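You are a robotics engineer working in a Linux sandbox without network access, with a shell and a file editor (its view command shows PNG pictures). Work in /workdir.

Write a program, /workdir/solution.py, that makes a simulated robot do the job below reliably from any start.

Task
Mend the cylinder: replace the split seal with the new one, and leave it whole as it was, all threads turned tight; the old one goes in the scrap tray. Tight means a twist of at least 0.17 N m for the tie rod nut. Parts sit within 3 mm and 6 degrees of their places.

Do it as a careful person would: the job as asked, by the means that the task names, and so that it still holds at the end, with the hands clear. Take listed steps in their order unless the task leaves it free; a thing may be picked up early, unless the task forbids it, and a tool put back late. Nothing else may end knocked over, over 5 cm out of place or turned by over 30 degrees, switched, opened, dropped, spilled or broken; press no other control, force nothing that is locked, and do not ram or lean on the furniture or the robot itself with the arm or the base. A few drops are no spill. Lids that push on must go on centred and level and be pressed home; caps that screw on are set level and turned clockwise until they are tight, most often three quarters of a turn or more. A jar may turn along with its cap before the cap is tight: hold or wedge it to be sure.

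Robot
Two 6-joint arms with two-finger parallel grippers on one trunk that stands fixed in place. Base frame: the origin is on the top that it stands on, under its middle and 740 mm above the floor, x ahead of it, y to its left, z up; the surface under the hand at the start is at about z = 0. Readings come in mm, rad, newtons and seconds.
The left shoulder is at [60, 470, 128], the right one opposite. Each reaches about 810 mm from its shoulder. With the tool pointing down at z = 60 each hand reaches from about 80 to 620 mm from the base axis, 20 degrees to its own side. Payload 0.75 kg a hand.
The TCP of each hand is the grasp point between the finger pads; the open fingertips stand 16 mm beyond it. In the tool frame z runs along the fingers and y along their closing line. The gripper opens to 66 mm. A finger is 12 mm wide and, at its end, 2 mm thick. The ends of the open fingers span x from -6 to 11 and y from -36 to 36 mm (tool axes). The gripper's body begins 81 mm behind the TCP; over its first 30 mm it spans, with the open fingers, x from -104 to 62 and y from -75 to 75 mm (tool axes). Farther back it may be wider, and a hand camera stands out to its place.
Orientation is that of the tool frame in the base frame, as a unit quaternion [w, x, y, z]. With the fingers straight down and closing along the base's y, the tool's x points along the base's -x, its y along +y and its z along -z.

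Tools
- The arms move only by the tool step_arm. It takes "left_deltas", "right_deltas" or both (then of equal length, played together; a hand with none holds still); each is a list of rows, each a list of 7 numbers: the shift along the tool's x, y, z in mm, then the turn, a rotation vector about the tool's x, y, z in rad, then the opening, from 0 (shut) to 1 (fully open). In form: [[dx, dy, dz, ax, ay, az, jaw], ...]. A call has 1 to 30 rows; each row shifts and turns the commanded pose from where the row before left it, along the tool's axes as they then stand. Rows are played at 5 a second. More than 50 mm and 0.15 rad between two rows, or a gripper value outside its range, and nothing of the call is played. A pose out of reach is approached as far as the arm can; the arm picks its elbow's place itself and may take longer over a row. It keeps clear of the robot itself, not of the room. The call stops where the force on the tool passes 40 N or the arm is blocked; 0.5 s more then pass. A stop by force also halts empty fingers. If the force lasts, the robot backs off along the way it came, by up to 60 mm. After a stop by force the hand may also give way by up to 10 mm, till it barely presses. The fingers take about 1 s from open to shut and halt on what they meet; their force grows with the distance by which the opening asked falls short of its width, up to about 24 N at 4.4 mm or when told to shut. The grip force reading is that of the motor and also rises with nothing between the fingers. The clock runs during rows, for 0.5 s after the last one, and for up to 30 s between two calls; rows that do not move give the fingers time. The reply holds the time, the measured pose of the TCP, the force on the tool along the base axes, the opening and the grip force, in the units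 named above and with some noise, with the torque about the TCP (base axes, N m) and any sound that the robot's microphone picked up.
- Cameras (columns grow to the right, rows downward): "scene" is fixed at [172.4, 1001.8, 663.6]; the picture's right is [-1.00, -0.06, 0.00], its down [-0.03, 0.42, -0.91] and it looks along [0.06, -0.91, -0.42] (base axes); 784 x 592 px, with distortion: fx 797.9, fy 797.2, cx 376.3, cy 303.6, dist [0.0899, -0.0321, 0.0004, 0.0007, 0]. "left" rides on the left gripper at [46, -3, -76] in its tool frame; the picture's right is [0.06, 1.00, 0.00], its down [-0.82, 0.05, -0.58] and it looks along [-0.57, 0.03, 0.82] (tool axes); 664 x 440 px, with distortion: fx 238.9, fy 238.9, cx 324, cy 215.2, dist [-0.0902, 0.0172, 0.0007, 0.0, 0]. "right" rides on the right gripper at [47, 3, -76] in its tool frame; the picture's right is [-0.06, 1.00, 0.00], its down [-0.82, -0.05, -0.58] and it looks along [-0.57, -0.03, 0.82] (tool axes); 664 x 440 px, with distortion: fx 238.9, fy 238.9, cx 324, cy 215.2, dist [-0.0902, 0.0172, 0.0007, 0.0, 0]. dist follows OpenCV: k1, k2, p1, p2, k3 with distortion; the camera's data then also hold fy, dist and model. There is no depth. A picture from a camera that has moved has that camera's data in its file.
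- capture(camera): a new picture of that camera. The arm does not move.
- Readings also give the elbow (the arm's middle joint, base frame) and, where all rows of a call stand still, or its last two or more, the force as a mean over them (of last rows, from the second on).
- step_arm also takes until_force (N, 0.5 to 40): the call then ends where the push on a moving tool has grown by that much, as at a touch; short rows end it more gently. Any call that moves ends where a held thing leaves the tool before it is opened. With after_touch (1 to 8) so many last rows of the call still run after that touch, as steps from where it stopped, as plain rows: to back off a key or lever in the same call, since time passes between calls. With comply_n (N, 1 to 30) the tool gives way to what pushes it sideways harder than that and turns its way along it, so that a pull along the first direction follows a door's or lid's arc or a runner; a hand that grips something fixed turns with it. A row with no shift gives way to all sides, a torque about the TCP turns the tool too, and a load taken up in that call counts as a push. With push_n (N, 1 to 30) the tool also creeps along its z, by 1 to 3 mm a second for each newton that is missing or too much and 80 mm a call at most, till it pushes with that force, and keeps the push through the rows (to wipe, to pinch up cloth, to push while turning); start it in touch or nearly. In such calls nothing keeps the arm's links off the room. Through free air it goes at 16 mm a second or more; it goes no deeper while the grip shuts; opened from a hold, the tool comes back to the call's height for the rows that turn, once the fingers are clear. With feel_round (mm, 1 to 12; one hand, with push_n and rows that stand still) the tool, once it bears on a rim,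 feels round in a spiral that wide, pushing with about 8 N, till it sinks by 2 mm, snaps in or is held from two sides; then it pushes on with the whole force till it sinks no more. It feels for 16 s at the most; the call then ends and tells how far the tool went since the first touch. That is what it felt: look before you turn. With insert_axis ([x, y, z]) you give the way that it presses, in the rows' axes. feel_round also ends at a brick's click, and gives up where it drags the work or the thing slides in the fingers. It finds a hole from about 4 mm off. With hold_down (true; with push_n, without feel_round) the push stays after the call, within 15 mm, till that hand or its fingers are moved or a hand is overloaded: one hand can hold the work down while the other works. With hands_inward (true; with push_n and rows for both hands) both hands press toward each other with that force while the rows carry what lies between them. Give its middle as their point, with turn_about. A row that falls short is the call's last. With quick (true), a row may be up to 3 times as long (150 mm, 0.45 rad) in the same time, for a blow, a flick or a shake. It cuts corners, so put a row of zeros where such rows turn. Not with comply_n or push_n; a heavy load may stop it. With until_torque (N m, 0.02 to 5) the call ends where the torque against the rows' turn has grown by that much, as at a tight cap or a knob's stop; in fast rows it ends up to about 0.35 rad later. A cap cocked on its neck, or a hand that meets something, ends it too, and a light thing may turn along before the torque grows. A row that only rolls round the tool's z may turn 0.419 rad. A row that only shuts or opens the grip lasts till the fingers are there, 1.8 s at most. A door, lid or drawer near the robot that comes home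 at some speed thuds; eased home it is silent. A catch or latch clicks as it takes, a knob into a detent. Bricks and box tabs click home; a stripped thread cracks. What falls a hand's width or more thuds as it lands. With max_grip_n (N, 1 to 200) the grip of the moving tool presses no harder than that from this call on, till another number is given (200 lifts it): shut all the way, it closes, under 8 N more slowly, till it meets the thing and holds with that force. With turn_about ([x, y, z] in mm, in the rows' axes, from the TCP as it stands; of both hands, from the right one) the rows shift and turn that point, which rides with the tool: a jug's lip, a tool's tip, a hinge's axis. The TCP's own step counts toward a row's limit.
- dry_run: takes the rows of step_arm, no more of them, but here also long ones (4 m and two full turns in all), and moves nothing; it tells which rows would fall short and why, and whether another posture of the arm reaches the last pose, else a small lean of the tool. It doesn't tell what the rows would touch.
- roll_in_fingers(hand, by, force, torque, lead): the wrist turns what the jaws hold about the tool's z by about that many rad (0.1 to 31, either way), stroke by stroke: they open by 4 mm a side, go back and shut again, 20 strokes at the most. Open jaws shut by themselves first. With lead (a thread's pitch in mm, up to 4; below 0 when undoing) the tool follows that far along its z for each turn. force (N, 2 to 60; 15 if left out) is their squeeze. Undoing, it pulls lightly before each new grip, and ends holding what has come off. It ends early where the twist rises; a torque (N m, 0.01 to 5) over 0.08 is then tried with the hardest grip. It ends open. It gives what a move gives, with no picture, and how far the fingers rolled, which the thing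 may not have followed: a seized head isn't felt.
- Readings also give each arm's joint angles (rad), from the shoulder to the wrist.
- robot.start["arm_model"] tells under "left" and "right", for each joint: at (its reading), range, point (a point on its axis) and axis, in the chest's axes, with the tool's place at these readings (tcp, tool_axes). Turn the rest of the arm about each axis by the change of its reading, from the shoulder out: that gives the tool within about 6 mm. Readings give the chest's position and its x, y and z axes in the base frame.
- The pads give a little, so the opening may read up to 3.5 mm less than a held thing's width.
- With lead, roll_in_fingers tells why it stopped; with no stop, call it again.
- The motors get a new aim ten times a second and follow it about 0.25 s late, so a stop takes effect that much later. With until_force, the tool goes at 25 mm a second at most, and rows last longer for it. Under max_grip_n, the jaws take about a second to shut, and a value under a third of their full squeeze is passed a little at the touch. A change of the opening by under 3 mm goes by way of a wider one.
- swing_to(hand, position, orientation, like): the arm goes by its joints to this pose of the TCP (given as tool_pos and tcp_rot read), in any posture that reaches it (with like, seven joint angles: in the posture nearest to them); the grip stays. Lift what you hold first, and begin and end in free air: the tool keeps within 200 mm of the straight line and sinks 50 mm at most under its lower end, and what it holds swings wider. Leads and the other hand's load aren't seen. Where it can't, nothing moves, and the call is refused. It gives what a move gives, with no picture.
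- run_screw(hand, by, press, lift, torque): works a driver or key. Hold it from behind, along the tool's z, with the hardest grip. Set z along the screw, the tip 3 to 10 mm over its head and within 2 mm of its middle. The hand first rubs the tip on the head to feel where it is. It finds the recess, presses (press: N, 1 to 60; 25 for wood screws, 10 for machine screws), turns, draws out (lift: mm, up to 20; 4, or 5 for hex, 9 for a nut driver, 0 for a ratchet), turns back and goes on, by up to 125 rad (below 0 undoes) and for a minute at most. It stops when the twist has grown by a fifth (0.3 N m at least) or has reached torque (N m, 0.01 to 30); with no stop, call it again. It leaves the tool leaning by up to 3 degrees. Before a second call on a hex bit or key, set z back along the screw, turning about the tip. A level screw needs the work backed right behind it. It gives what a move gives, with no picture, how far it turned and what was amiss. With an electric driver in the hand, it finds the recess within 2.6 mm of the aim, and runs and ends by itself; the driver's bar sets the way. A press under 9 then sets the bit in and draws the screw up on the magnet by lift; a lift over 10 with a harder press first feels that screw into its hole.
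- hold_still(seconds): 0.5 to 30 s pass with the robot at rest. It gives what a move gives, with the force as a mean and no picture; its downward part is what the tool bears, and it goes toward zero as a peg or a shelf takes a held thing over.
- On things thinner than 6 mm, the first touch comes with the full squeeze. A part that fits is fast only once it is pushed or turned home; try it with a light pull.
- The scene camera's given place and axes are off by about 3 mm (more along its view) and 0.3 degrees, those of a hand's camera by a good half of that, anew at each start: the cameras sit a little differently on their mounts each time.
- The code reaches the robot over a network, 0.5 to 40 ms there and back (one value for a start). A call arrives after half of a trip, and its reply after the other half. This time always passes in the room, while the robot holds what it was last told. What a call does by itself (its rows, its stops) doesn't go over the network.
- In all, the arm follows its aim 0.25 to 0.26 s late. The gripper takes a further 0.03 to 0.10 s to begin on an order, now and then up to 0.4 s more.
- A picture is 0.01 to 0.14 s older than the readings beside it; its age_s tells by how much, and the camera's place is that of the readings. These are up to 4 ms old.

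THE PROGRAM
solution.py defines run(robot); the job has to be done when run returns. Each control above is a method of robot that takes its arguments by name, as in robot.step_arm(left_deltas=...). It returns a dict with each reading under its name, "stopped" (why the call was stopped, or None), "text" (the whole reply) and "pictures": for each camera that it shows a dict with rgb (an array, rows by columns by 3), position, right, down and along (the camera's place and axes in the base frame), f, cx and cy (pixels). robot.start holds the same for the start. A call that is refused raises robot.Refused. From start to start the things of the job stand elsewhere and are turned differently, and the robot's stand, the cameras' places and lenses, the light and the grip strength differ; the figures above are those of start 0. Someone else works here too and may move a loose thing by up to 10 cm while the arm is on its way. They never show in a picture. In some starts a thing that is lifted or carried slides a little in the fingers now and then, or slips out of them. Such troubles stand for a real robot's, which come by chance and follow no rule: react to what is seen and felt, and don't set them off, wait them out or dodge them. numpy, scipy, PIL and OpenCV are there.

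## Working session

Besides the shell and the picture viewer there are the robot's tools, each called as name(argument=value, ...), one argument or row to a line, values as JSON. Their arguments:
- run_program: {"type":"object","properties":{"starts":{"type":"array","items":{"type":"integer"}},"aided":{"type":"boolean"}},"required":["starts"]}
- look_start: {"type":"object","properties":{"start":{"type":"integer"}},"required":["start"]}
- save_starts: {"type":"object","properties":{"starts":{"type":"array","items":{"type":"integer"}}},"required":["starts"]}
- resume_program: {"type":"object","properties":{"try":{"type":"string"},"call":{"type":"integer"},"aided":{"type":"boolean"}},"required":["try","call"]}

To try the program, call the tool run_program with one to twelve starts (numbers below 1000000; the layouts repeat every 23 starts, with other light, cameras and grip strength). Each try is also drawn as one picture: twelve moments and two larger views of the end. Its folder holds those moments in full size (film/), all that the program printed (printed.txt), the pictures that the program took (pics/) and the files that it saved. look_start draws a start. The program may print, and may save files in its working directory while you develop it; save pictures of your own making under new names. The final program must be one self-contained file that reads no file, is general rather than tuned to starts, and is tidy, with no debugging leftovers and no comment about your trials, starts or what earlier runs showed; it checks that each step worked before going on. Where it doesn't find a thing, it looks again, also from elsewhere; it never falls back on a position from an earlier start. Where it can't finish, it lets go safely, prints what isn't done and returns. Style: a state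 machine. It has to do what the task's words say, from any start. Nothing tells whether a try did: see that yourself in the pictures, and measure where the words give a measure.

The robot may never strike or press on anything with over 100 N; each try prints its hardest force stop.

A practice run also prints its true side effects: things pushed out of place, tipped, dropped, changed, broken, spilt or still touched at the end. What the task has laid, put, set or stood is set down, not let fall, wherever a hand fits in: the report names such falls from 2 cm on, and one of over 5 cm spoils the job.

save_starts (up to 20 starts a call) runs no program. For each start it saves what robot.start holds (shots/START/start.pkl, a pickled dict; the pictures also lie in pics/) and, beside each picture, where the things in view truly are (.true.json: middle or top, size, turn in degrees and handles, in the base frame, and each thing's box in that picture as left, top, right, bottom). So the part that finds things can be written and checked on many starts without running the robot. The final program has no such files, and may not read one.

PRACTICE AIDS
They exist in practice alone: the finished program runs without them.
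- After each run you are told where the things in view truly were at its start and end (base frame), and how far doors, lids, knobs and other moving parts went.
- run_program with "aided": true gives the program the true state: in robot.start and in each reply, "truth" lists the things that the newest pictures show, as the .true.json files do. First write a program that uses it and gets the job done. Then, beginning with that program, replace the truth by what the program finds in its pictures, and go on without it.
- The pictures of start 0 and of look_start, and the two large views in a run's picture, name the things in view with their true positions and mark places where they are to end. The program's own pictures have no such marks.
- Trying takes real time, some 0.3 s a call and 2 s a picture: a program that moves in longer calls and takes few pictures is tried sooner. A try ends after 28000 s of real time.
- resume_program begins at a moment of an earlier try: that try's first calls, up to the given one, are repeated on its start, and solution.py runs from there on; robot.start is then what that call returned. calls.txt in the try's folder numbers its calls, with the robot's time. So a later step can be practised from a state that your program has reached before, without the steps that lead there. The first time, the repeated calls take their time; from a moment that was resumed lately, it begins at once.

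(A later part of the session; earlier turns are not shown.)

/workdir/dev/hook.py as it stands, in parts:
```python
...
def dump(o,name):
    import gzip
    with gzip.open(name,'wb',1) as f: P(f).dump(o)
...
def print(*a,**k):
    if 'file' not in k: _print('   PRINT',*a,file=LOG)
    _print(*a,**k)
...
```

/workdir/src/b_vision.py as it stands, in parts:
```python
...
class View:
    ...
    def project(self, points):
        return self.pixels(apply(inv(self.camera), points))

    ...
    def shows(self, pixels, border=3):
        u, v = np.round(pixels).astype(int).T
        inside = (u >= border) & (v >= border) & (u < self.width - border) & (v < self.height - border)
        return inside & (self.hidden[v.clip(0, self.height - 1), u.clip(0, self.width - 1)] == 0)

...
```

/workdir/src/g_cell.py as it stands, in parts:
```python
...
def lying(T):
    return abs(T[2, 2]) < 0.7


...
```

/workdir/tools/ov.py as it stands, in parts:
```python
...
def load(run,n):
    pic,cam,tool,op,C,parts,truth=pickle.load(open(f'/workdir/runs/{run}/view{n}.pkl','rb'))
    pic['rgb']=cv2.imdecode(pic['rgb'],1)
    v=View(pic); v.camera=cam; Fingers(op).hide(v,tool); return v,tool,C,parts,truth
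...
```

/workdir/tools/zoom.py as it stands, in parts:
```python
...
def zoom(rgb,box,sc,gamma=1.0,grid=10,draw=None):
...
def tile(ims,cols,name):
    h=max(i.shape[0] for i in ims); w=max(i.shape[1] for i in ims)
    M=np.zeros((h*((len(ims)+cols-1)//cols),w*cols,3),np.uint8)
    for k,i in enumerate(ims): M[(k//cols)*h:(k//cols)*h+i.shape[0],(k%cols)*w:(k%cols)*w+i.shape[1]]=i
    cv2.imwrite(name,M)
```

```bash
cd /workdir && cat src/i_job.py
```

```text
# --------------------------------------------------------------------------------------
# The job, as a state machine
# --------------------------------------------------------------------------------------


class State(Enum):
    SURVEY = auto()     # find the cylinder, the new seal, the tray and the free room
    CHOOSE = auto()     # pick the part whose turn it is
    UNSCREW = auto()    # turn a nut off its thread
    GRIP = auto()       # take hold of a part on the cylinder
    LIFT = auto()       # lift the held part clear, and see where it is to go
    PUT_BACK = auto()   # lower it again, because the piston rod has come with it
    PARK = auto()       # set it down on the bench
    SCRAP = auto()      # lay it in the scrap tray
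    FETCH = auto()      # pick a part up from the bench
    FIT = auto()        # put it on the cylinder
    SCREW = auto()      # run a nut down to its seat
    TIGHTEN = auto()    # turn a nut tight
    SEARCH = auto()     # look for a part that is not where it was
    RECOVER = auto()    # get the hand free after a step that failed
    GIVE_UP = auto()
    FINISH = auto()
    DONE = auto()


class Job:
    OVER_ROD = 205.0            # the height of the tool at which the fingers pass over the piston rod
    SWING = 2.85                # how far the wrist turns each way in a stroke
    TIGHT, ENOUGH = 0.215, 0.3  # twists as read, with the wrist's friction: the least to accept, and the most to give
    PATIENCE, STEPS = 8, 400    # the most failures with one part, and the most steps in all

    def __init__(self, robot):
        self.cell = Cell(robot)
        self.planner = Planner(self.cell)
        self.part, self.surveyed, self.failures = None, False, []
        self.distrust_grip = False

    def run(self):
        state = State.SURVEY
        for _ in range(self.STEPS):
            state = self.step(state)
            if state is State.DONE:
                return
        self.step(State.GIVE_UP)
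        self.step(State.FINISH)

    def step(self, state):
        """Does the work of one state and gives the next."""
        try:
            return getattr(self, state.name.lower())()
        except (Trouble, self.cell.robot.Refused) as trouble:
            onward = self.setback(trouble, State.RECOVER)
            return {State.GIVE_UP: State.FINISH, State.FINISH: State.DONE}.get(state, onward)

    def setback(self, what, state):
        """Notes a failure. Gives the state with which to go on, unless the part has failed too often."""
        print(f"Setback: {what}.")
        self.failures.append(self.part)
        return State.GIVE_UP if self.is_hopeless(self.part) else state

    def is_hopeless(self, part):
        return self.failures.count(part) >= self.PATIENCE

    # Finding things

    def survey(self):
        cell = self.cell
        for arm in cell.arms:
            cell.hover(arm, 400, 300)
            if not arm.calibrate(View(cell.robot.start["pictures"][arm.side])) and not arm.calibrate(arm.look()):
                raise Trouble(f"the {arm.side} camera does not show its fingers")
        views = [View(reply["pictures"]["scene"]) for reply in (cell.robot.start, cell.robot.capture(camera="scene"))]
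        views = [view for view in views if cell.see_cylinder(view)][-1:]
        if not views and not any([cell.see_cylinder(arm.look()) for arm in cell.tour()]):
            raise Trouble("the cylinder is not found")
        self.list_parts()
        views += [cell.sight(35) for _ in cell.tour()]
        if not self.see_supplies(views):
            cell.map_bench(views)
            if not any(self.see_supplies([view]) for view in self.views_around(cell.cylinder)):
                raise Trouble(f"the {'scrap tray' if cell.tray is None else 'new seal'} is not found")
        cell.map_bench(views)
        self.planner.reserve(self.old_seal, self.new_seal)
        self.surveyed = True
        return State.CHOOSE

    def see_supplies(self, views):
        """Looks for the new seal and the scrap tray, as far as they are not known. Tells whether both now are."""
        cell = self.cell
        seal = self.new_seal.where is Where.ON_BENCH or cell.see_standing(views, self.new_seal, 450)
        tray = cell.tray is not None or cell.see_tray(views, cell.cylinder, 500)
        return seal and tray

    def list_parts(self):
        cylinder = self.cell.cylinder
        self.nuts = [Part(f"{rank} nut", NUT_KIND, cylinder, TIE_RODS[corner])
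                     for rank, corner in (("first", 0), ("second", 2), ("third", 1), ("fourth", 3))]
        self.head, self.barrel = Part("head", HEAD_KIND, cylinder), Part("barrel", BARREL_KIND, cylinder)
        self.old_seal, self.new_seal = Part("split seal", OLD_SEAL_KIND, cylinder), Part("new seal", NEW_SEAL_KIND, cylinder)
        self.new_seal.where = Where.LOST
        self.cell.parts = [*self.nuts, self.head, self.barrel, self.old_seal, self.new_seal]

    def views_around(self, place):
        """Views down on the bench, from over a place and from ever farther round it."""
        for offset in (np.zeros(2), *circle(130, 4), *circle(280, 8)):
            found = self.planner.viewpoint(pose([*offset, 0]) @ place)
            if found:
                arm, tool = found
                self.cell.use(arm)
                self.cell.travel(tool)
                yield self.cell.sight(20)

    def search(self):
        cell, part = self.cell, self.part
        for view in self.views_around(part.pose):
            if apart(part.pose, part.home) < 60 and cell.see_mounted(view, part, (0, part.kind.rest, *part.kind.gates)):
                return State.CHOOSE
            if part is self.old_seal and cell.see_in_tray(view, part):
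                part.where = Where.SCRAPPED
                return State.CHOOSE
            if cell.see_standing([view], part, 450):
                return State.CHOOSE
        raise Trouble(f"the {part.name} is not found")

    # The order of the work

    def pending(self):
        """The parts that still need work, in the order of the work, each with the state that begins it."""
        work = [(part, State.SEARCH) for part in self.cell.parts if part.where is Where.LOST]
        if self.old_seal.where is Where.MOUNTED:
            work += [(part, State.UNSCREW if part.kind is NUT_KIND else State.GRIP)
                     for part in (*self.nuts, self.head, self.barrel, self.old_seal) if part.where is Where.MOUNTED]
        for part in (self.old_seal, self.new_seal, self.barrel, self.head, *self.nuts):
            if part.where in (Where.ON_BENCH, Where.HELD):
                work.append((part, State.FETCH if part.where is Where.ON_BENCH else State.LIFT))
            elif part.where is Where.MOUNTED and part.rise > 0:
                work.append((part, State.SCREW if part.kind is NUT_KIND else State.GRIP))
        return work + [(nut, State.TIGHTEN) for nut in self.nuts if not nut.tight]

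    def choose(self):
        for part, state in self.pending():
            if not self.is_hopeless(part):
                self.part = part
                return state
        return State.FINISH

    # Working at the cylinder

    def way_in(self, part, heading):
        """The tool's poses over the cylinder, and just clear of a part on it; a leaning hand comes from behind."""
        grip = part.grip(part.pose, heading)
        back = rot(Z * heading) @ X * (35 if part.kind.tilt > 0.5 else 0)
        return pose(Z * (self.OVER_ROD - grip[2, 3]) - back) @ grip, raised(grip, part.clear)

    def reach_in(self, part):
        """Brings the open fingers round a part on the cylinder, unless they are there."""
        cell, arm = self.cell, self.cell.arm
        heading = yaw_of(arm.tool)
        if np.linalg.norm(difference(part.grip(part.pose, heading), arm.tool)[:3]) > 8:
            grip = self.planner.removal(part)
            arm, heading = grip.arm, grip.heading
            cell.use(arm)
            arm.set_jaw(part.kind.opening)
            high, near = self.way_in(part, heading)
            cell.travel(high)
            cell.sight(20, needed=True)
            for share in (0.5, 1) if high[2, 3] - near[2, 3] > 60 else (1,):
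                arm.move(between(high, near, share), 10)
                view = cell.sight(needed=True)
            if part.rise > 0:
                self.measure(view, part)
            arm.settle(near, part.kind.pad, (0.9, 0.9, 6))
            self.descend(part.grip(part.pose, heading), part)
        arm.settle(part.grip(part.pose, heading), part.kind.pad)

    def descend(self, grip, part):
        """Lowers the open fingers round a part, and makes sure that they have not landed on something."""
        arm = self.cell.arm
        arm.move(grip, 5, touching=True)
        if arm.tool[2, 3] > grip[2, 3] + 10:
            raise Trouble(f"the fingers do not go down round the {part.name}")

    def measure(self, view, part):
        """Takes from a view how far a part stands over its seat."""
        rises = (0, THREAD / 2, THREAD) if part.kind is NUT_KIND else (part.rise,)
        if not self.cell.see_mounted(view, part, rises):
            part.where = Where.LOST
            raise Trouble(f"the {part.name} is not seen on the cylinder")

    def draw_back(self, part):
        """Takes the open fingers off a part on the cylinder. Gives the view from just over it."""
        arm = self.cell.arm
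        high, near = self.way_in(part, yaw_of(arm.tool))
        arm.move(near, 6, touching=True)
        view = self.cell.sight()
        arm.move(high, 12)
        return view

    def regrip(self, nut, twist):
        """Turns the open fingers round a nut until the wrist has a twist, and shuts them on it."""
        arm = self.cell.arm
        arm.relax(nut.grip(nut.pose, yaw_of(arm.tool)))
        arm.roll(twist - arm.twist)
        arm.set_jaw(0)
        if not self.cell.holds(nut):
            nut.where = Where.LOST
            raise Trouble(f"the fingers shut to {arm.opening:.0f} mm, not on the {nut.name}")

    def unscrew(self):
        cell, nut = self.cell, self.part
        self.reach_in(nut)
        arm, rise, nut.tight = cell.arm, nut.rise, False
        for _ in range(12):
            self.regrip(nut, self.SWING)
            rise += arm.roll(-2 * self.SWING) * PITCH / (2 * np.pi)
            nut.pose = raised(nut.home, min(rise, THREAD))
            if rise > THREAD + 0.4:
                break
            arm.set_jaw(nut.kind.opening)
        cell.take(nut)
        start = arm.tool
        arm.move(raised(start, 11), 4, touching=True)
        if arm.tool[2, 3] < start[2, 3] + 5 or not cell.holds(nut):
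            arm.move(start, 4, touching=True)
            cell.let_go(Where.MOUNTED, raised(nut.home, THREAD / 2), nut.kind.opening)
            raise Trouble(f"the {nut.name} is still on its thread")
        return State.LIFT

    def grip(self):
        cell, part = self.cell, self.part
        self.reach_in(part)
        cell.sight()
        cell.arm.settle(part.grip(part.pose, yaw_of(cell.arm.tool)), part.kind.pad, (0.8, 0.8, 1.5))
        cell.take(part)
        return State.LIFT

    def lift(self):
        cell, part, arm = self.cell, self.part, self.cell.arm
        if cell.load_is_over_seat:
            heading = yaw_of(arm.tool)
            for rise in (*sorted(part.kind.gates)[:-1], part.kind.hover):
                if rise > cell.load_rise + 8:
                    arm.move(part.carried_to(raised(part.home, rise), heading), 5, touching=True)
                    view = cell.sight()
                    if part is self.old_seal and rise == part.kind.gates[1] and cell.rod_follows(view):
                        return self.setback("the piston rod has come up with the seal", State.PUT_BACK)
        else:
            cell.rise(max(0, 40 - cell.load[2, 3]), 8)
            cell.sight()
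        if self.distrust_grip:
            return State.PARK
        if part is self.old_seal:
            return State.SCRAP if self.planner.at_tray(part, arm) else State.PARK
        if self.old_seal.where is Where.MOUNTED or self.planner.fitting(part) is None:
            return State.PARK
        return State.FIT

    def put_back(self):
        cell, part, arm = self.cell, self.part, self.cell.arm
        arm.move(raised(part.taken_at, 20), 5, touching=True)
        cell.sight()
        arm.settle(raised(part.taken_at, 20), part.kind.pad, (0.5, 0.5, 3))
        arm.move(raised(part.taken_at, -5), 3, touching=True)
        if arm.tool[2, 3] > part.taken_at[2, 3] + 5:
            return self.setback("the piston rod does not go back to its seat", State.PUT_BACK)
        cell.let_go(Where.MOUNTED, part.home, part.kind.opening)
        self.draw_back(part)
        return State.CHOOSE

    def fit(self):
        cell, part, arm, kind = self.cell, self.part, self.cell.arm, self.part.kind
        heading = self.planner.fitting(part)

        def goal(rise):
            return part.carried_to(raised(part.home, rise), None if kind is HEAD_KIND else heading)

        def passes(gate, press):
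            """Lines the part up over a narrow place and lowers it through; after the last one, to its seat."""
            arm.move(goal(gate + 6), 6, touching=gate != kind.gates[0])
            cell.sight(needed=True)
            arm.settle(goal(gate + 6), part.in_hand[:3, 3], (0.6, 0.6, 3))
            if gate != kind.gates[-1]:
                arm.move(goal(gate - 12), 4, touching=True)
                return cell.load_rise < gate - 4
            arm.move(goal(kind.rest - press), 3, touching=True)
            cell.sight()
            return cell.load_rise < kind.rest + 3
        cell.travel(goal(kind.hover + 4))
        cell.sight(20, needed=True)
        if self.planner.fitting(part) is None:
            return self.setback(f"the {part.name} has swung in the fingers", State.PARK)
        for gate in kind.gates:
            if not any(passes(gate, press) for press in (4.5, 7, 9)):
                raise Trouble(f"the {part.name} sticks {cell.load_rise:.0f} mm over its seat")
        cell.let_go(Where.MOUNTED, raised(part.home, kind.rest), kind.opening)
        if kind is not NUT_KIND:
            self.measure(self.draw_back(part), part)
            if part.rise > 0:
                return self.setback(f"the {part.name} stands {part.rise:.0f} mm over its seat", State.CHOOSE)
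        return State.CHOOSE

    def screw(self):
        cell, nut = self.cell, self.part
        self.reach_in(nut)
        arm, before = cell.arm, nut.rise
        for _ in range(9):
            self.regrip(nut, -self.SWING)
            turned = arm.roll(2 * self.SWING, until_torque=0.17)
            seated = bool(arm.stopped)
            nut.pose = raised(nut.home, max(0.1, nut.rise - turned * PITCH / (2 * np.pi)))
            arm.set_jaw(nut.kind.opening)
            if seated:
                break
        self.measure(self.draw_back(nut), nut)
        if nut.rise > 0:
            return self.setback(f"the {nut.name} has stopped {nut.rise:.0f} mm over its seat",
                                State.SCREW if nut.rise < before - 1.5 else State.UNSCREW)
        return State.CHOOSE

    def tighten(self):
        """Turns a nut in small steps until the twist is enough or has stopped growing."""
        cell, nut = self.cell, self.part
        self.reach_in(nut)
        arm, twists = cell.arm, []
        self.regrip(nut, -1.0)
        while arm.twist < self.SWING - 0.15 and sum(twist > 0.16 for twist in twists) < 6:
            arm.roll(0.1, pause=3)
            twists.append(arm.moment @ -arm.tool[:3, 2])
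            if sum(twists[-2:]) / 2 > self.ENOUGH:
                break
        nut.tight = sum(sorted(twists)[-2:]) / 2 > self.TIGHT and cell.holds(nut)
        arm.set_jaw(nut.kind.opening)
        self.draw_back(nut)
        if not nut.tight:
            return self.setback(f"the twist on the {nut.name} has only reached {max(twists):.2f} N m",
                                State.TIGHTEN if max(twists) > 0.16 else State.SCREW)
        return State.CHOOSE

    # Working at the bench

    def park(self):
        cell, part, arm = self.cell, self.part, self.cell.arm
        spot, heading = self.planner.parking(part)
        cell.travel(part.lowered_on(spot + Z * 25, heading))
        cell.sight()
        arm.move(part.lowered_on(spot - Z * 5, heading), 5, touching=True)
        hull = apply(cell.load, part.hull)
        if hull[:, 2].min() > 7:
            cell.fixtures.add(hull)
            raise Trouble(f"the {part.name} does not come down on the bench")
        cell.let_go(Where.ON_BENCH, part.at_rest(cell.load), wide_opening(part))
        self.distrust_grip = False
        cell.rise(part.clear + 25)
        if not cell.see_standing([cell.sight()], part, 60):
            part.where = Where.LOST
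        return State.CHOOSE

    def scrap(self):
        cell, seal, arm = self.cell, self.part, self.cell.arm
        grip = self.planner.at_tray(seal, arm)

        def goal(height):
            return seal.lowered_on(cell.tray[:3, 3] + Z * (TRAY_FLOOR + height), grip.heading, grip.tilt)
        cell.travel(goal(40))
        if not cell.tray_is_there(cell.sight()):
            if not any(cell.see_tray([view], cell.tray, 200) for view in self.views_around(cell.tray)):
                raise Trouble("the scrap tray is not found")
            return self.setback("the scrap tray has been moved", State.LIFT)
        arm.move(goal(1), 5, touching=True)
        cell.let_go(Where.SCRAPPED, cell.load, FULL_OPENING)
        cell.rise(45)
        if not cell.see_in_tray(cell.sight(), seal):
            seal.where = Where.LOST
        return State.CHOOSE

    def fetch(self):
        cell, part = self.cell, self.part
        grip = self.planner.fetching(part, part.pose) or self.planner.shifting(part)
        if not grip:
            part.where = Where.LOST
            raise Trouble(f"neither hand can get at the {part.name}")
        arm, planned, pad = grip.arm, part.pose, part.hold(part.pose)[1]

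        def goal(height):
            turned = wrapped(azimuth(part.pose) - azimuth(planned)) if lying(planned) else 0
            return raised(part.grip(part.pose, grip.heading + turned, grip.tilt), height)
        cell.use(arm)
        arm.set_jaw(wide_opening(part))
        for approach, height in ((cell.travel, part.clear + 35), (lambda tool: arm.move(tool, 8), part.clear)):
            approach(goal(height))
            if not cell.see_standing([cell.sight()], part, 130):
                part.where = Where.LOST
            if part.where is Where.LOST or apart(part.pose, planned) > 12 or part.pose[:3, 2] @ planned[:3, 2] < 0.95:
                return self.setback(f"the {part.name} is not as it was last seen", State.CHOOSE)
        arm.settle(goal(part.clear), pad, (0.9, 0.9, 6))
        self.descend(goal(0), part)
        arm.settle(goal(0), pad, (0.7, 0.7, 2))
        cell.take(part)
        return State.LIFT

    # Ending

    def recover(self):
        cell, part, arm = self.cell, self.part, self.cell.arm
        if not self.surveyed:
            return State.SURVEY
        arm.relax()
        self.distrust_grip = bool(cell.held) and cell.holds(part)
        if self.distrust_grip:
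            return State.LIFT
        if cell.held:
            cell.let_go(Where.LOST, cell.load, part.kind.opening)
        arm.set_jaw(max(arm.jaw, part.kind.opening))
        height = self.OVER_ROD if apart(arm.tool, cell.cylinder) < 50 else 70
        arm.move(raised(arm.tool, max(0, height - arm.tool[2, 3])), 8, touching=True)
        return State.CHOOSE

    def give_up(self):
        """Frees the hand. The rest of the job goes on only if it is the split seal that could not be scrapped."""
        cell, part = self.cell, self.part
        if cell.held and cell.holds(part) and not (cell.load_is_over_seat and cell.load_rise < part.kind.gates[0]):
            self.park()
        elif cell.held:
            cell.let_go(Where.LOST, cell.load, part.kind.opening)
        elif part:
            cell.arm.set_jaw(max(cell.arm.jaw, part.kind.opening))
        if part and part is self.old_seal and apart(part.pose, part.home) > 60:
            return State.CHOOSE
        return State.FINISH

    def finish(self):
        if not self.surveyed:
            print("Not done: the cylinder has not been touched.")
            return State.DONE
        work = dict(reversed(self.pending()))
        if work:
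            print("Not done: " + ", ".join(f"{part.name} ({state.name.lower()})" for part, state in work.items()))
        else:
            print("The cylinder has its new seal and is whole and tight; the split seal is in the scrap tray.")
        for arm in self.cell.arms:
            self.cell.withdraw(arm)
        return State.DONE


def run(robot):
    Job(robot).run()
```

```bash
cd /workdir && cat dev/hook.py dev/drops.py tools/ov.py tools/edit.py tools/mock.py tools/mocks.sh tools/vis.py tools/zoom.py
```

```text
import pickle, os, sys, time, types, io
np.set_printoptions(suppress=True,linewidth=220,precision=1)
LOG=open('log.txt','w',buffering=1)
def log(*a): print(*a,file=LOG)
DEG=np.array([1,1,1,57.3,57.3,57.3])
RESUME=None
class Spy:
    def __init__(s,robot,n=0): s.r=robot; s.n=n; s.start=robot.start; s.Refused=robot.Refused; s.truth=robot.start.get('truth'); s.t=0; s.calls=open('replies.txt','w',buffering=1); s.pic=None
    def __getattr__(s,k):
        if k.startswith('__'): raise AttributeError(k)
        def f(**kw):
            s.n+=1; r=getattr(s.r,k)(**kw)
            if k=='capture': s.truth=r.get('truth'); s.pic=r['pictures'][kw['camera']]
            s.t=r.get('time_s',s.t); side='left' if 'left_deltas' in kw or kw.get('hand')=='left' else 'right'
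            extra=[l for l in r['text'].split('\n') if not l.startswith(('left_','right_','chest','time_s','left joints','right joints','stops so far'))]
            if k!='capture' and extra: log('   !',s.n,[e[:150] for e in extra])
            print(s.n,s.t,k,{a:(b if not a.endswith('deltas') else len(b)) for a,b in kw.items()},side,*([r.get(side+x) for x in ('_tool_pos','_ft_force','_moment','_width','_grasp_force')] if k!='capture' else []),file=s.calls)
            return r
        return f
    def true(s,name,near=None):
        L=[t for t in s.truth or [] if name in t['name'] and 'centre' in t]
        if near is not None: L=sorted(L,key=lambda t:np.linalg.norm(np.array(t['centre'])-near))[:1]
        return [(t['centre'][:2],t['foot_top_z'],t['yaw'],t['tilt']) for t in L]
KINDS={k:v for k,v in list(globals().items()) if k.endswith('_KIND')}
def register():
    G=register.__globals__
    class M(types.ModuleType):
        def __getattr__(s,k):
            try: return G[k]
            except KeyError: raise AttributeError(k)
    sys.modules[G['__name__']]=M(G['__name__'])
class P(pickle.Pickler):
    def persistent_id(s,o):
        if isinstance(o,Spy): return 'robot'
        if isinstance(o,Kind): return next(k for k,v in KINDS.items() if v is o)
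        if isinstance(o,Enum): return f'{type(o).__name__}.{o.name}'
class U(pickle.Unpickler):
    def persistent_load(s,k): return R if k=='robot' else eval(k)
    def find_class(s,m,n): return globals()[n] if n in ('Job','Cell','Planner','Part','Arm','Chain','PoseError','Room') else super().find_class(m,n)
def dump(o,name):
    import gzip
    with gzip.open(name,'wb',1) as f: P(f).dump(o)
def undump(name):
    import gzip
    return U(gzip.open(name,'rb')).load()
def tname(p): return p.name if p.kind is not NUT_KIND else 'nut'
def wrap(cls,name):
    def deco(f):
        old=getattr(cls,name); setattr(cls,name,lambda *a,**k: f(old,*a,**k))
    return deco
def shift(cell): return getattr(cell,'shift',np.zeros(3))
def world(cell,T): return np.r_[T[:3,3]+shift(cell),np.degrees([yaw_of(T),lean_of(T)])]
@wrap(Job,'step')
def _(old,job,state):
    for a in job.cell.arms: a.reply=None
    job.cell.fixtures.field=None
    dump((job,state),f'state{R.n}.pkl') if state is not State.CHOOSE else None
    if state is not State.CHOOSE: log(f'== {state.name} {job.part and job.part.name} call {R.n} t {R.t} cpu {time.process_time():.0f}')
    n=len(job.failures); new=old(job,state)
    if len(job.failures)>n: log('   FAILED ->',new.name)
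    return new
_print=print
def print(*a,**k):
    if 'file' not in k: _print('   PRINT',*a,file=LOG)
    _print(*a,**k)
@wrap(Cell,'see_cylinder')
def _(old,cell,view):
    ok=old(cell,view); t=R.true('piston rod')
    if ok and t: cell.shift=np.r_[np.array(t[0][0])-cell.cylinder[:2,3],0]
    log('  cylinder',ok and cell.cylinder[:3,3],ok and np.degrees(yaw_of(cell.cylinder)),t); return ok
FITS=[]
_Fit=Fit.__init__
def _init(s,*a,**k): _Fit(s,*a,**k); FITS.append(s)
Fit.__init__=_init
def fits():
    r=' '.join(f'{f.support:.2f}/{f.count}' for f in FITS) if len(FITS)<5 else ' '.join(f'{f.support*100:.0f}' for f in FITS[:-1])+f' {FITS[-1].support:.2f}/{FITS[-1].count}'; FITS.clear(); return r
@wrap(Cell,'sight')
def _(old,cell,*a,**k):
    t=cell.arm.tool; FITS.clear(); p=cell.held; h=p and p.in_hand
    try: return old(cell,*a,**k)
    finally:
        a_=cell.arm
        log('  sight',R.n,a_.side[0],fits(),'fix',difference(a_.tool,t)*DEG,'at',a_.tool[:3,3]+shift(cell),*(('load',world(cell,cell.load),'slid',difference(p.in_hand,h)*DEG,R.true(tname(p),cell.load[:3,3])) if p else ()))
        pic=dict(R.pic); pic['rgb']=cv2.imencode('.png',np.asarray(pic['rgb']))[1]
        pickle.dump((pic,a_.tool@a_.mount,a_.tool,a_.opening,cell.cylinder,[(q.name,q.where.name,q.pose if q is not p else cell.load) for q in cell.parts],R.truth),open(f'view{R.n}.pkl','wb'))
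@wrap(Cell,'see_standing')
def _(old,cell,views,part,reach):
    FITS.clear(); ok=old(cell,views,part,reach); log('  standing',part.name,ok,fits(),world(cell,part.pose),R.true(tname(part),part.pose[:3,3]),part.port); return ok
@wrap(Cell,'see_mounted')
def _(old,cell,view,part,*a):
    FITS.clear(); r=old(cell,view,part,*a); FF=FITS[:]; log('  mounted',part.name,fits(),r,'rise %.1f'%part.rise,difference(max(FF,key=lambda f:f.support).pose,part.home)*DEG,R.true(tname(part),part.home[:3,3]),R.true('piston rod')); return r
@wrap(Cell,'see_tray')
def _(old,cell,*a):
    ok=old(cell,*a); log('  tray',ok,ok and world(cell,cell.tray),R.true('tray')); return ok
@wrap(Cell,'see_in_tray')
def _(old,cell,*a):
    FITS.clear(); ok=old(cell,*a); log('  in tray',ok,fits(),R.true('split'),R.true('tray')); return ok
@wrap(Cell,'travel')
def _(old,cell,goal):
    n=R.n; old(cell,goal); log('  travel',cell.arm.side[0],n,R.n,goal[:3,3]+shift(cell),'heading %.0f'%np.degrees(yaw_of(goal)),'q',np.round(cell.arm.angles,2).tolist(),'miss',difference(cell.arm.tool,goal)[:3])
@wrap(Arm,'settle')
def _(old,arm,goal,point=(0,0,0),*a,**k):
    n=R.n; ok=old(arm,goal,point,*a,**k); log('  settle',ok,R.n-n,difference(arm.tool@pose(point),goal@pose(point))*DEG); return ok
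@wrap(Arm,'move')
def _(old,arm,goal,*a,**k):
    try: old(arm,goal,*a,**k)
    finally:
        if k.get('touching'): log('  move',R.n,'z %.1f'%goal[2,3],'miss',difference(arm.tool,goal)*DEG,'F',arm.force)
@wrap(Arm,'roll')
def _(old,arm,angle,*a,**k):
    r=old(arm,angle,*a,**k)
    if arm.jaw==0: log('  roll',R.n,'%.2f %.2f M %.2f w %.1f g %.1f'%(angle,r,arm.moment[2],arm.opening,arm.grip_force),arm.tool[:3,3])
    return r
@wrap(Cell,'take')
def _(old,cell,part):
    try: old(cell,part)
    finally: log('  take',R.n,cell.arm.opening,cell.arm.grip_force,part.in_hand is not None and apply(part.in_hand,Z*part.kind.contact))
Job.distrust_grip=False
def run(robot):
    global R
    register()
    if 'arm_model' in robot.start:
        R=Spy(robot); Job(R).run()
    else:
        name,n=open('/workdir/dev/resume.txt').read().split(); R=Spy(robot,int(n)); job,state=undump(f'/workdir/runs/{name}/state{n}.pkl')
        for _ in range(job.STEPS):
            state=job.step(state)
            if state is State.DONE: break
    log('END',R.n,R.t,time.process_time())
SCENES='bbob'
def drop(job):
    arm=job.cell.arm; arm.relax(); arm.set_jaw(arm.opening+9); arm.set_jaw(0)
def machine(job,state,until):
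    for _ in range(60):
        if state in until or state in (State.DONE,State.FINISH,State.GIVE_UP): break
        state=job.step(state)
    return state
def run(robot):
    global R
    register(); R=Spy(robot); job=Job(R); cell=job.cell; S=int(os.getcwd().split('start')[-1]); rng=np.random.default_rng(S)
    machine(job,State.SURVEY,[State.PARK]); nut=job.part
    cell.fixtures.add(apply(job.new_seal.pose,job.new_seal.hull)); job.old_seal.where=Where.SCRAPPED; job.new_seal.where=Where.MOUNTED; job.new_seal.pose=job.new_seal.home
    for k,scene in enumerate(SCENES):
        log(f'#### cycle {k} {scene} call {R.n}'); job.failures=[]
        if scene=='b':
            spot,heading=job.planner.parking(nut)
            for _ in range(30):
                T=nut.lowered_on(spot+Z*rng.uniform(30,45),heading+rng.uniform(-1.2,1.2),rng.choice([-.55,.5,.7,.9]))
                if strain(cell.arm,T)<2.5 and cell.route(T): cell.travel(T); break
        if scene=='n':
            a=rng.uniform(0,6.28); cell.travel(nut.lowered_on(cell.cylinder[:3,3]+[70*np.cos(a),70*np.sin(a),165],yaw_of(cell.arm.tool)))
        if scene=='o': cell.arm.move(pose([*rng.normal(0,2.5,2),0])@cell.arm.tool)
        drop(job); state=machine(job,State.LIFT,[State.SCREW])
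        log(f'#### end {k} {scene} {state.name} call {R.n} failures {len(job.failures)}',R.true('nut',nut.home[:3,3]))
        if state is not State.SCREW: break
        if k<len(SCENES)-1: job.step(State.GRIP); job.step(State.LIFT)
    else: machine(job,State.SCREW,[State.TIGHTEN])
    log('END',R.n,R.t,time.process_time())
from vis import *
def load(run,n):
    pic,cam,tool,op,C,parts,truth=pickle.load(open(f'/workdir/runs/{run}/view{n}.pkl','rb'))
    pic['rgb']=cv2.imdecode(pic['rgb'],1)
    v=View(pic); v.camera=cam; Fingers(op).hide(v,tool); return v,tool,C,parts,truth
def draw(v,bodies,box=(0,0,664,440),sc=1,gamma=.7):
    d=[(v.project(apply(T,visible_edges(v,S,T,[b for b in bodies if b[0] is not S])[:,:3])),c) for (S,T),c in zip(bodies,[(0,0,255),(0,255,0),(255,0,255),(255,255,0)]*3)]
    return zoom(v.rgb,box,sc,gamma,0,d)
if __name__=='__main__':
    ims=[]
    for a in sys.argv[2:]:
        if '_' in a: run=a; continue
        v=load(run,a)[0]; ims.append(cv2.putText(zoom(v.rgb,(0,0,664,440),float(sys.argv[1]),.7,0),a,(5,15),0,.5,(0,255,255)))
    tile(ims,2 if len(ims)<5 else 3,'/workdir/v/a.png')
def sub(path,old,new):
    s=open(path).read(); assert s.count(old)==1,(path,old[:70],s.count(old)); open(path,'w').write(s.replace(old,new))
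def between(path,a,b,new):
    s=open(path).read(); assert s.count(a)==1,(path,a,s.count(a)); i=s.index(a); j=s.index(b,i) if b else len(s); open(path,'w').write(s[:i]+new+s[j:])
g='/workdir/src/g_cell.py'; h='/workdir/src/h_plan.py'; j='/workdir/src/i_job.py'; d='/workdir/src/d_arm.py'
"""Kinematic mock: runs the state machine from survey checkpoints without vision or physics."""
import sys,glob,pickle,gzip,time,os
os.environ['OMP_NUM_THREADS']=os.environ['OPENBLAS_NUM_THREADS']='1'
for f in sorted(glob.glob('/workdir/src/*.py')): exec(compile(open(f).read(),f,'exec'))
cv2.setNumThreads(1)
np.set_printoptions(suppress=True,linewidth=200,precision=2)
class Rb:
    class Refused(Exception): pass
class U(pickle.Unpickler):
    def persistent_load(s,k): return Rb if k=='robot' else eval(k)
    def find_class(s,m,n): return globals()[n] if n in ('Job','Cell','Planner','Part','Arm','Chain','PoseError','Room') else super().find_class(m,n)
def undump(name): return U(gzip.open(name,'rb')).load()
class G: job=None; rng=None; mover=0; notes=[]; worst=99; paths=[]; out=[]
def links(arm,q):
    c=arm.chain; T=np.eye(4); P=[]
    for axis,point,turn in zip(c.axes,c.points,q-c.rest):
        P.append(apply(T,point)); R=rot(axis*turn); T=T@pose(point-R@point,R)
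    return np.array(P)
def play(s,path,touching=False,**o):
    room=G.job.cell.room(); room.heights[:90,:120]=0; room.heights[:90,240:]=0
    for q in path[::3]:
        P=links(s,q); pts=np.linspace(P[2],P[4],12)-Z*35; g=room.clearance(pts)-30
        if g<G.worst: G.worst=g; G.where=(s.side,s.tool_at(q)[:3,3].round(),G.state)
        G.elbow=min(G.elbow,q[2])
    s.angles=path[-1]
Arm.play=play; Arm.relax=lambda s,g=None:None
def set_jaw(s,w,**o):
    s.jaw=min(w,66); s.opening=s.jaw if w else G.job.part.kind.width
Arm.set_jaw=set_jaw
def roll(s,a,pause=0,**o):
    s.angles=s.angles+np.r_[0,0,0,0,0,a*s.sense]; s.stopped=None; s.moment=np.array([0,0,.32])
    if o.get('until_torque') and G.job.part.rise<1.2: s.stopped='torque'
    return abs(a)
Arm.roll=roll
def settle(s,goal,*a,**k): s.angles=s.angles_for(goal,s.angles); return True
Arm.settle=settle
Cell.sight=lambda s,*a,**k:None
Cell.tray_is_there=lambda *a:True; Cell.see_in_tray=lambda *a:True
def see_mounted(s,v,p,rises):
    p.pose=raised(p.home,p.rise*(p.rise>2.5)); return True
Cell.see_mounted=see_mounted; Cell.rod_follows=lambda *a:False; Job.distrust_grip=False
def see_standing(s,views,part,reach):
    part.where=Where.ON_BENCH
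    if G.state=='FETCH' and G.mover and G.rng.random()<.25:
        G.mover-=1; room=s.room(part); r=np.linalg.norm(part.kind.corners,axis=1).max()
        for _ in range(50):
            T=pose([*(unit(G.rng.normal(size=2))*G.rng.uniform(40,100)),0])@part.pose
            if room.clearance(T[None,:3,3])>r+12 and T[0,3]>40: part.pose=T; G.out.append(f'moved {part.name} {T[:2,3].round()}'); break
    if G.state=='FETCH' and part.kind is NUT_KIND and G.fall and part.name not in G.fell:
        G.fell.add(part.name); room=s.room(part)
        for _ in range(200):
            T=pose([*(unit(G.rng.normal(size=2))*G.rng.uniform(10,60)),0])@part.pose if G.fall==1 else pose([*(unit(G.rng.normal(size=2))*G.rng.uniform(50,140)),0])@s.cylinder
            if room.clearance(T[None,:3,3]+Z*15)>13 and T[0,3]>40:
                part.pose=part.at_rest(pose(T[:3,3],rot(Z*G.rng.uniform(0,6.3))@rot(Y*G.rng.choice([1.57,1.57,1.57,3.1,0]))),s.ground(T)); G.out.append(f'FELL {part.name} {(part.middle[:3,3]-s.cylinder[:3,3]).round()} lean {lean_of(part.pose):.1f} az {np.degrees(azimuth(part.pose)):.0f}'); break
    return True
Cell.see_standing=see_standing
_step=Job.step
def step(job,state):
    G.state=state.name; new=_step(job,state); c=job.cell
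    if state.name in ('PARK','SCRAP','FETCH','GRIP','FIT') and (G.verbose or job.part.kind.tilt>.5 and not G.fall or job.part.name in G.fell): G.out.append(f'{state.name} {job.part.name} {c.arm.side[0]} {c.arm.tool[:2,3].round()} h{np.degrees(yaw_of(c.arm.tool)):.0f} t{np.pi-lean_of(c.arm.tool):.1f}'+(f' q{c.arm.angles}' if G.verbose else ''))
    G.steps+=1; return new
Job.step=step
def print(*a): G.notes.append(' '.join(map(str,a)))
import builtins; say=builtins.print
def load(k):
    job=undump(glob.glob(f'/workdir/runs/018_start{k}/surveyed.pkl')[0] if k!=0 else '/workdir/runs/017_start0/state17.pkl')[0]
    f=job.cell.fixtures; f.heights[f.mask(column(circle(62),0))]=0; f.lean_back()
    for h in (*MAST_HULLS,*(apply(job.cell.cylinder,h) for h in FIXED_HULLS)): f.add(h)
    return job
def trial(k,seed=None,verbose=False,mover=0,fall=0):
    G.fall=fall; G.fell=set()
    job=G.job=load(k); G.rng=rng=np.random.default_rng(seed); G.notes=[]; G.out=[]; G.worst=99; G.where=None; G.elbow=9; G.steps=0; G.verbose=verbose; G.mover=mover; c=job.cell
    fresh=Job.__new__(Job); G.state='SURVEY'
    if seed:
        job.new_seal.where=Where.SCRAPPED; c.tray=None; room=c.room()
        while True:
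            a=rng.uniform(-2.2,-.9); T=pose(c.cylinder[:3,3]+rng.uniform(140,300)*np.array([np.cos(a),np.sin(a),0]),rot(Z*rng.uniform(0,3.14)))
            if room.clearance(apply(T,np.mgrid[-66:67:11,-56:57:14,0:1].reshape(3,-1).T))>6: break
        c.tray=T; room=c.room()
        while True:
            a=rng.uniform(0,6.28); T=pose(c.cylinder[:3,3]+rng.uniform(100,200)*np.array([np.cos(a),np.sin(a),0]))
            if room.clearance(T[None,:3,3])>36 and T[0,3]>50: break
        job.new_seal.pose=T; job.new_seal.where=Where.ON_BENCH
    head=f'{k}/{seed} cyl {c.cylinder[:2,3].round()} tray {c.tray[:2,3].round()} seal {job.new_seal.pose[:2,3].round()}'
    t=time.process_time()
    job.planner.reserve(job.old_seal,job.new_seal); state=State.CHOOSE
    for _ in range(job.STEPS):
        state=job.step(state)
        if state is State.DONE: break
    G.notes=[n for n in G.notes if 'last seen' not in n]; ok=len(G.notes)==1 and G.notes[0].startswith('The cyl')
    say('OK ' if ok else 'BAD',head,'steps',G.steps,'link %.0f'%G.worst,G.where if G.worst<15 else '','elbow %.2f'%G.elbow,'cpu %.0f'%(time.process_time()-t),flush=True)
    if not ok: say('   ',[n[:90] for n in G.notes[:2]+G.notes[-1:]])
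    if verbose: say('\n'.join(G.out))
    elif not ok or G.steps>73: say('   ','; '.join(G.out[:40]))
    return job
def draw(job,name,extra=()):
    r=job.cell.room(); im=cv2.applyColorMap(np.uint8(np.sqrt(r.heights/440)*255),cv2.COLORMAP_JET); im[r.heights==0]=255
    for p in extra:
        i,j=r.cells(p).T; im[i.clip(0,219),j.clip(0,359)]=0
    return cv2.putText(im[::-1,::-1].copy(),name,(5,15),0,.5,(255,255,255))
ALL=[0,*range(24,35)]
if __name__=='__main__':
    for a in sys.argv[1:]:
        k,*s=a.split('/'); v=k.endswith('v'); trial(int(k.rstrip('v')),int(s[0]) if s else None,v,int(s[1]) if len(s)>1 else 0,int(s[2]) if len(s)>2 else 0)
#!/bin/bash
cd /workdir/tools; printf '%s\n' "$@" | xargs -P2 -n1 python3 mock.py 2>&1 | cut -c1-${W:-380}
import sys,pickle,glob,os
sys.path.insert(0,'/workdir/tools')
for f in sorted(glob.glob('/workdir/src/*.py')): exec(open(f).read())
from zoom import *
np.set_printoptions(suppress=True,linewidth=200,precision=2)
import cv2, numpy as np
def zoom(rgb,box,sc,gamma=1.0,grid=10,draw=None):
    l,t,r,b=box
    im=(255*(rgb[t:b,l:r]/255.)**gamma).astype(np.uint8)
    im=cv2.resize(im,None,fx=sc,fy=sc,interpolation=cv2.INTER_CUBIC)[:,:,::-1].copy()
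    f=lambda u,v:(int(round(((u-l)+.5)*sc-.5)),int(round(((v-t)+.5)*sc-.5)))
    if grid:
        for u in range((l//grid+1)*grid,r,grid):
            cv2.line(im,f(u,t),f(u,t+1.5),(0,255,255),1)
            if u%(2*grid)==0: cv2.putText(im,str(u),(f(u,t)[0]-12,22),0,.4,(0,255,255))
            for v in range((t//grid+1)*grid,b,grid): cv2.circle(im,f(u,v),1,(0,255,255),-1)
        for v in range((t//grid+1)*grid,b,grid):
            if v%(2*grid)==0: cv2.putText(im,str(v),(0,f(l,v)[1]+4),0,.4,(0,255,255))
    for pts,col in (draw or []):
        for u,v in pts:
            if np.isfinite(u+v) and abs(u)<5000 and abs(v)<5000: cv2.circle(im,f(u,v),1,col,-1)
    return im
def tile(ims,cols,name):
    h=max(i.shape[0] for i in ims); w=max(i.shape[1] for i in ims)
    M=np.zeros((h*((len(ims)+cols-1)//cols),w*cols,3),np.uint8)
    for k,i in enumerate(ims): M[(k//cols)*h:(k//cols)*h+i.shape[0],(k%cols)*w:(k%cols)*w+i.shape[1]]=i
    cv2.imwrite(name,M)
```

```bash
cd /workdir && grep -n "standing\|####\|==\|PRINT" runs/021_start29/log.txt | sed -n 1,200p | cut -c1-230 | tail -n 75
```

```text
1:== SURVEY None call 0 t 0 cpu 1
10:  standing new seal True 0.75/52 [  74.  -133.1   -0.1   -0.     0. ] [([76.0, -134.0], [0.0, 14.0], -179.0, 0)] None
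12:== UNSCREW first nut call 17 t 57.2 cpu 86
28:== LIFT first nut call 61 t 163.5 cpu 88
31:#### cycle 0 b call 63
33:== LIFT first nut call 68 t 181.1 cpu 93
35:   PRINT Setback: the first nut has left the fingers.
37:== RECOVER first nut call 70 t 182.0 cpu 93
39:== SEARCH first nut call 75 t 186.7 cpu 93
42:  standing first nut True 62 62 62 56 72 44 64 69 69 59 76 52 48 96 0.56/25 [ 347.7 -353.5   10.9  -61.1   89.9] [([354.0, -362.0], [-3.0, 25.0], -150.0, 90)] None
43:== FETCH first nut call 77 t 191.8 cpu 96
46:  standing first nut True 62 44 34 33 58 39 43 76 42 36 52 33 33 62 0.35/66 [ 358.5 -376.2   11.2  119.4   89.9] [([354.0, -362.0], [-3.0, 25.0], -150.0, 90)] None
47:   PRINT Setback: the first nut is not as it was last seen.
49:== FETCH first nut call 80 t 200.2 cpu 98
52:  standing first nut True 0.83/65 [ 359.4 -375.5   12.1  119.6   89.9] [([354.0, -362.0], [-3.0, 25.0], -150.0, 90)] None
54:  standing first nut True 72 50 40 41 42 35 44 72 38 31 49 48 56 87 0.55/78 [ 346.6 -352.8   10.   -60.    89.9] [([354.0, -362.0], [-3.0, 25.0], -150.0, 90)] None
55:   PRINT Setback: the first nut is not as it was last seen.
57:== FETCH first nut call 85 t 206.8 cpu 100
60:  standing first nut True 77 38 31 36 61 36 43 75 39 40 58 36 35 74 0.32/66 [ 345.5 -352.9   11.   -60.1   90.1] [([354.0, -362.0], [-3.0, 25.0], -150.0, 90)] None
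62:  standing first nut True 65 41 38 29 49 28 32 62 27 32 45 25 36 65 0.34/82 [ 345.4 -352.8   11.4  -60.    90.1] [([354.0, -362.0], [-3.0, 25.0], -150.0, 90)] None
67:== LIFT first nut call 94 t 221.4 cpu 104
69:== PARK first nut call 96 t 223.0 cpu 104
74:  standing first nut False 44 49 40 42 28 35 45 37 28 36 30 28 39 37 28 45 43 40 45 26 35 45 39 25 32 30 31 39 38 0.29/86 [ 398.2 -392.4    0.    98.8    0. ] [([402.0, -395.0], [0.0, 22.0], 80.0, 0)] None
75:== SEARCH first nut call 104 t 242.9 cpu 113
78:  standing first nut True 1.00/20 [ 401.1 -396.9   -0.4   90.     0. ] [([402.0, -395.0], [0.0, 22.0], 80.0, 0)] None
79:== FETCH first nut call 106 t 252.3 cpu 115
82:  standing first nut True 0.94/49 [ 399.7 -395.9    0.2   90.     0. ] [([402.0, -395.0], [0.0, 22.0], 80.0, 0)] None
84:  standing first nut True 0.93/60 [ 399.6 -395.6    0.4   90.     0. ] [([402.0, -395.0], [0.0, 22.0], 80.0, 0)] None
89:== LIFT first nut call 119 t 271.5 cpu 116
91:== FIT first nut call 121 t 273.3 cpu 118
98:#### end 0 b SCREW call 132 failures 3 [([271.0, -72.0], [139.0, 161.0], -120.0, 0)]
99:== GRIP first nut call 132 t 294.9 cpu 122
104:== LIFT first nut call 139 t 301.5 cpu 123
107:#### cycle 1 b call 141
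109:== LIFT first nut call 145 t 317.1 cpu 128
111:   PRINT Setback: the first nut has left the fingers.
113:== RECOVER first nut call 147 t 318.1 cpu 128
115:== SEARCH first nut call 152 t 322.4 cpu 128
118:  standing first nut True 60 60 55 60 48 68 92 48 38 62 62 58 59 59 0.52/25 [ 339.2 -301.2   10.9   91.9   90. ] [([340.0, -289.0], [-3.0, 25.0], 3.0, 90)] None
119:== FETCH first nut call 154 t 327.3 cpu 130
122:  standing first nut True 80 78 51 44 32 50 80 51 45 40 37 43 73 43 0.35/71 [ 339.2 -300.7   11.5   92.1   90. ] [([340.0, -289.0], [-3.0, 25.0], 3.0, 90)] None
124:  standing first nut True 76 57 57 44 23 42 76 47 42 39 30 42 84 49 0.36/87 [ 338.4 -274.1   11.9  -87.9   89.9] [([340.0, -289.0], [-3.0, 25.0], 3.0, 90)] None
125:   PRINT Setback: the first nut is not as it was last seen.
127:== FETCH first nut call 159 t 338.6 cpu 134
130:  standing first nut True 67 50 44 56 42 33 88 42 32 52 31 22 65 34 0.39/64 [ 339.6 -300.9   11.1   91.9   89.9] [([340.0, -289.0], [-3.0, 25.0], 3.0, 90)] None
131:   PRINT Setback: the first nut is not as it was last seen.
133:== FETCH first nut call 163 t 352.1 cpu 137
136:  standing first nut True 80 72 51 44 33 44 80 45 44 42 34 43 72 42 0.34/71 [ 339.6 -301.    11.8   92.2   90. ] [([340.0, -289.0], [-3.0, 25.0], 3.0, 90)] None
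138:  standing first nut True 76 59 58 51 27 48 76 43 38 40 33 41 83 47 0.34/85 [ 338.6 -273.9   11.9  -88.3   89.9] [([340.0, -289.0], [-3.0, 25.0], 3.0, 90)] None
139:   PRINT Setback: the first nut is not as it was last seen.
141:== FETCH first nut call 169 t 367.8 cpu 141
144:  standing first nut True 61 47 39 55 39 37 88 31 28 52 33 27 59 42 0.31/64 [ 339.9 -301.2   11.2   91.9   90. ] [([340.0, -289.0], [-3.0, 25.0], 3.0, 90)] None
145:   PRINT Setback: the first nut is not as it was last seen.
147:== FETCH first nut call 173 t 380.8 cpu 144
150:  standing first nut True 78 74 59 41 32 47 78 53 47 44 37 46 72 39 0.31/70 [ 339.9 -301.1   11.7   92.9   90. ] [([340.0, -289.0], [-3.0, 25.0], 3.0, 90)] None
152:  standing first nut True 78 62 62 53 44 49 78 47 43 42 32 43 85 51 0.33/84 [ 338.7 -274.    11.8  -88.    89.9] [([340.0, -289.0], [-3.0, 25.0], 3.0, 90)] None
153:   PRINT Setback: the first nut is not as it was last seen.
155:== FETCH first nut call 179 t 396.4 cpu 148
158:  standing first nut True 64 53 32 53 38 32 91 28 41 55 30 31 64 39 0.36/64 [ 339.8 -301.    11.2   91.6   90. ] [([340.0, -289.0], [-3.0, 25.0], 3.0, 90)] None
159:   PRINT Setback: the first nut is not as it was last seen.
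161:== FETCH first nut call 183 t 409.4 cpu 150
164:  standing first nut True 77 77 55 49 34 48 77 46 41 43 37 47 76 37 0.30/71 [ 339.2 -290.9    2.    90.     0. ] [([340.0, -289.0], [-3.0, 25.0], 3.0, 90)] None
165:   PRINT Setback: the first nut is not as it was last seen.
167:#### end 1 b GIVE_UP call 187 failures 8 [([215.0, -72.0], [132.0, 154.0], -90.0, 0)]
```

```bash
cd /workdir && cat > tools/lying.py <<'EOF'
from ov import *
import re
def nuts(run,n):
    v,tool,C,parts,truth=load(run,n)
    rod=[t for t in truth if 'piston rod' in t['name'] and 'centre' in t]
    return v,tool,C,parts,[t for t in truth if 'nut' in t['name'] and 'centre' in t]
def index():
    out=[]
    for f in sorted(glob.glob('/workdir/runs/02*/view*.pkl')):
        d=pickle.load(open(f,'rb'))
        for t in d[6] or []:
            if 'nut' in t['name'] and 'centre' in t and t['foot_top_z'][0]<12 and t['foot_top_z'][0]>-6:
                dist=np.linalg.norm(d[1][:3,3]-t['centre'])
                out.append((f.split('/')[-2],int(re.findall(r'view(\d+)',f)[0]),t['tilt'],round(dist),t['centre'],t['yaw'],t.get('box')))
    return out
if __name__=='__main__':
    I=index(); pickle.dump(I,open('/tmp/nutidx.pkl','wb'))
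    print(len(I))
    L=[i for i in I if i[2]>20]
    print(len(L))
    for i in sorted(L,key=lambda i:(i[0],i[1])): 
        if i[3]<330: print(i)
EOF
cd tools && python3 lying.py | cut -c1-150 | awk 'NR<3 || NR%2==0' | head -50
```

```text
6104
214
('020_start10', 664, 90, 157, [331.0, 164.0, 11.0], 143.0, None)
('020_start10', 674, 90, 155, [331.0, 164.0, 11.0], 143.0, None)
('020_start10', 684, 90, 154, [331.0, 164.0, 11.0], 143.0, None)
('020_start10', 691, 90, 154, [331.0, 164.0, 11.0], 143.0, None)
('020_start10', 701, 90, 159, [331.0, 164.0, 11.0], 143.0, None)
('020_start10', 708, 90, 125, [331.0, 164.0, 11.0], 143.0, None)
('020_start10', 718, 90, 156, [331.0, 164.0, 11.0], 143.0, None)
('020_start10', 725, 90, 156, [331.0, 164.0, 11.0], 143.0, None)
('020_start10', 735, 90, 152, [331.0, 164.0, 11.0], 143.0, None)
('020_start10', 745, 90, 156, [331.0, 164.0, 11.0], 143.0, None)
('020_start10', 752, 90, 155, [331.0, 164.0, 11.0], 143.0, None)
('020_start10', 759, 90, 154, [331.0, 164.0, 11.0], 143.0, None)
('020_start10', 769, 90, 158, [331.0, 164.0, 11.0], 143.0, None)
('020_start10', 776, 90, 121, [331.0, 164.0, 11.0], 143.0, None)
('020_start10', 786, 90, 155, [331.0, 164.0, 11.0], 143.0, None)
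('020_start10', 796, 90, 158, [331.0, 164.0, 11.0], 143.0, None)
('020_start10', 806, 90, 155, [331.0, 164.0, 11.0], 143.0, None)
('020_start10', 816, 90, 156, [331.0, 164.0, 11.0], 143.0, None)
('020_start10', 826, 90, 155, [331.0, 164.0, 11.0], 143.0, None)
('020_start10', 836, 90, 156, [331.0, 164.0, 11.0], 143.0, None)
('020_start10', 846, 90, 154, [331.0, 164.0, 11.0], 143.0, None)
('020_start10', 856, 90, 159, [331.0, 164.0, 11.0], 143.0, None)
('020_start10', 863, 90, 155, [331.0, 164.0, 11.0], 143.0, None)
('020_start10', 870, 90, 156, [331.0, 164.0, 11.0], 143.0, None)
('020_start10', 877, 90, 125, [331.0, 164.0, 11.0], 143.0, None)
('020_start10', 887, 90, 154, [331.0, 164.0, 11.0], 143.0, None)
('020_start10', 897, 90, 158, [331.0, 164.0, 11.0], 143.0, None)
('020_start10', 904, 90, 154, [331.0, 164.0, 11.0], 143.0, None)
('020_start10', 911, 90, 121, [331.0, 164.0, 11.0], 143.0, None)
('020_start10', 921, 90, 155, [331.0, 164.0, 11.0], 143.0, None)
('020_start10', 931, 90, 152, [331.0, 164.0, 11.0], 143.0, None)
('020_start10', 941, 90, 156, [331.0, 164.0, 11.0], 143.0, None)
('020_start10', 951, 90, 155, [331.0, 164.0, 11.0], 143.0, None)
('020_start10', 961, 90, 153, [331.0, 164.0, 11.0], 143.0, None)
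('020_start10', 968, 90, 126, [331.0, 164.0, 11.0], 143.0, None)
('020_start10', 978, 90, 155, [331.0, 164.0, 11.0], 143.0, None)
('020_start10', 988, 90, 154, [331.0, 164.0, 11.0], 143.0, None)
('020_start10', 998, 90, 152, [331.0, 164.0, 11.0], 143.0, None)
('020_start10', 1008, 90, 154, [331.0, 164.0, 11.0], 143.0, None)
('020_start10', 1015, 90, 154, [331.0, 164.0, 11.0], 143.0, None)
('020_start10', 1025, 90, 152, [331.0, 164.0, 11.0], 143.0, None)
('020_start10', 1032, 90, 120, [331.0, 164.0, 11.0], 143.0, None)
('020_start10', 1042, 90, 154, [331.0, 164.0, 11.0], 143.0, None)
('020_start10', 1052, 90, 150, [331.0, 164.0, 11.0], 143.0, None)
('020_start10', 1062, 90, 153, [331.0, 164.0, 11.0], 143.0, None)
('020_start10', 1069, 90, 123, [331.0, 164.0, 11.0], 143.0, None)
('020_start10', 1079, 90, 156, [331.0, 164.0, 11.0], 143.0, None)
('020_start10', 1086, 90, 154, [331.0, 164.0, 11.0], 143.0, None)
```

```bash
cd /workdir/tools && cat > lying2.py <<'EOF'
from ov import *
I=pickle.load(open('/tmp/nutidx.pkl','rb'))
L=[i for i in sorted(I,key=lambda i:(i[0],i[1])) if i[2]>20 and i[3]<400]
sel=[];seen=[]
for run,n,tilt,dist,c,yaw,_ in L:
    v,tool,C,parts,truth=load(run,n)
    key=(run,tuple(c),tuple((v.camera[:3,3]/25).round()),tuple((v.camera[:3,2]*4).round()))
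    if key in seen: continue
    px=v.project(np.array([c]))
    if not v.shows(px,20)[0]: continue
    seen.append(key); sel.append((run,n,dist,c,yaw))
pickle.dump(sel,open('/tmp/lying.pkl','wb'))
print(len(sel))
ims=[]
for run,n,dist,c,yaw in sel:
    v=load(run,n)[0]; u,w=v.project(np.array([c]))[0].round().astype(int); h=int(30*239/dist)
    rgb=np.pad(v.rgb,((100,100),(100,100),(0,0)))
    im=zoom(rgb,(u-h+100,w-h+100,u+h+100,w+h+100),110/h,.55,0)[:220,:220].copy()
    ims.append(cv2.putText(im,f'{run[-2:]} {n} d{dist}',(3,14),0,.5,(0,255,255)))
tile(ims,7,'/workdir/v/a.png')
EOF
python3 lying2.py
```

```text
23
```

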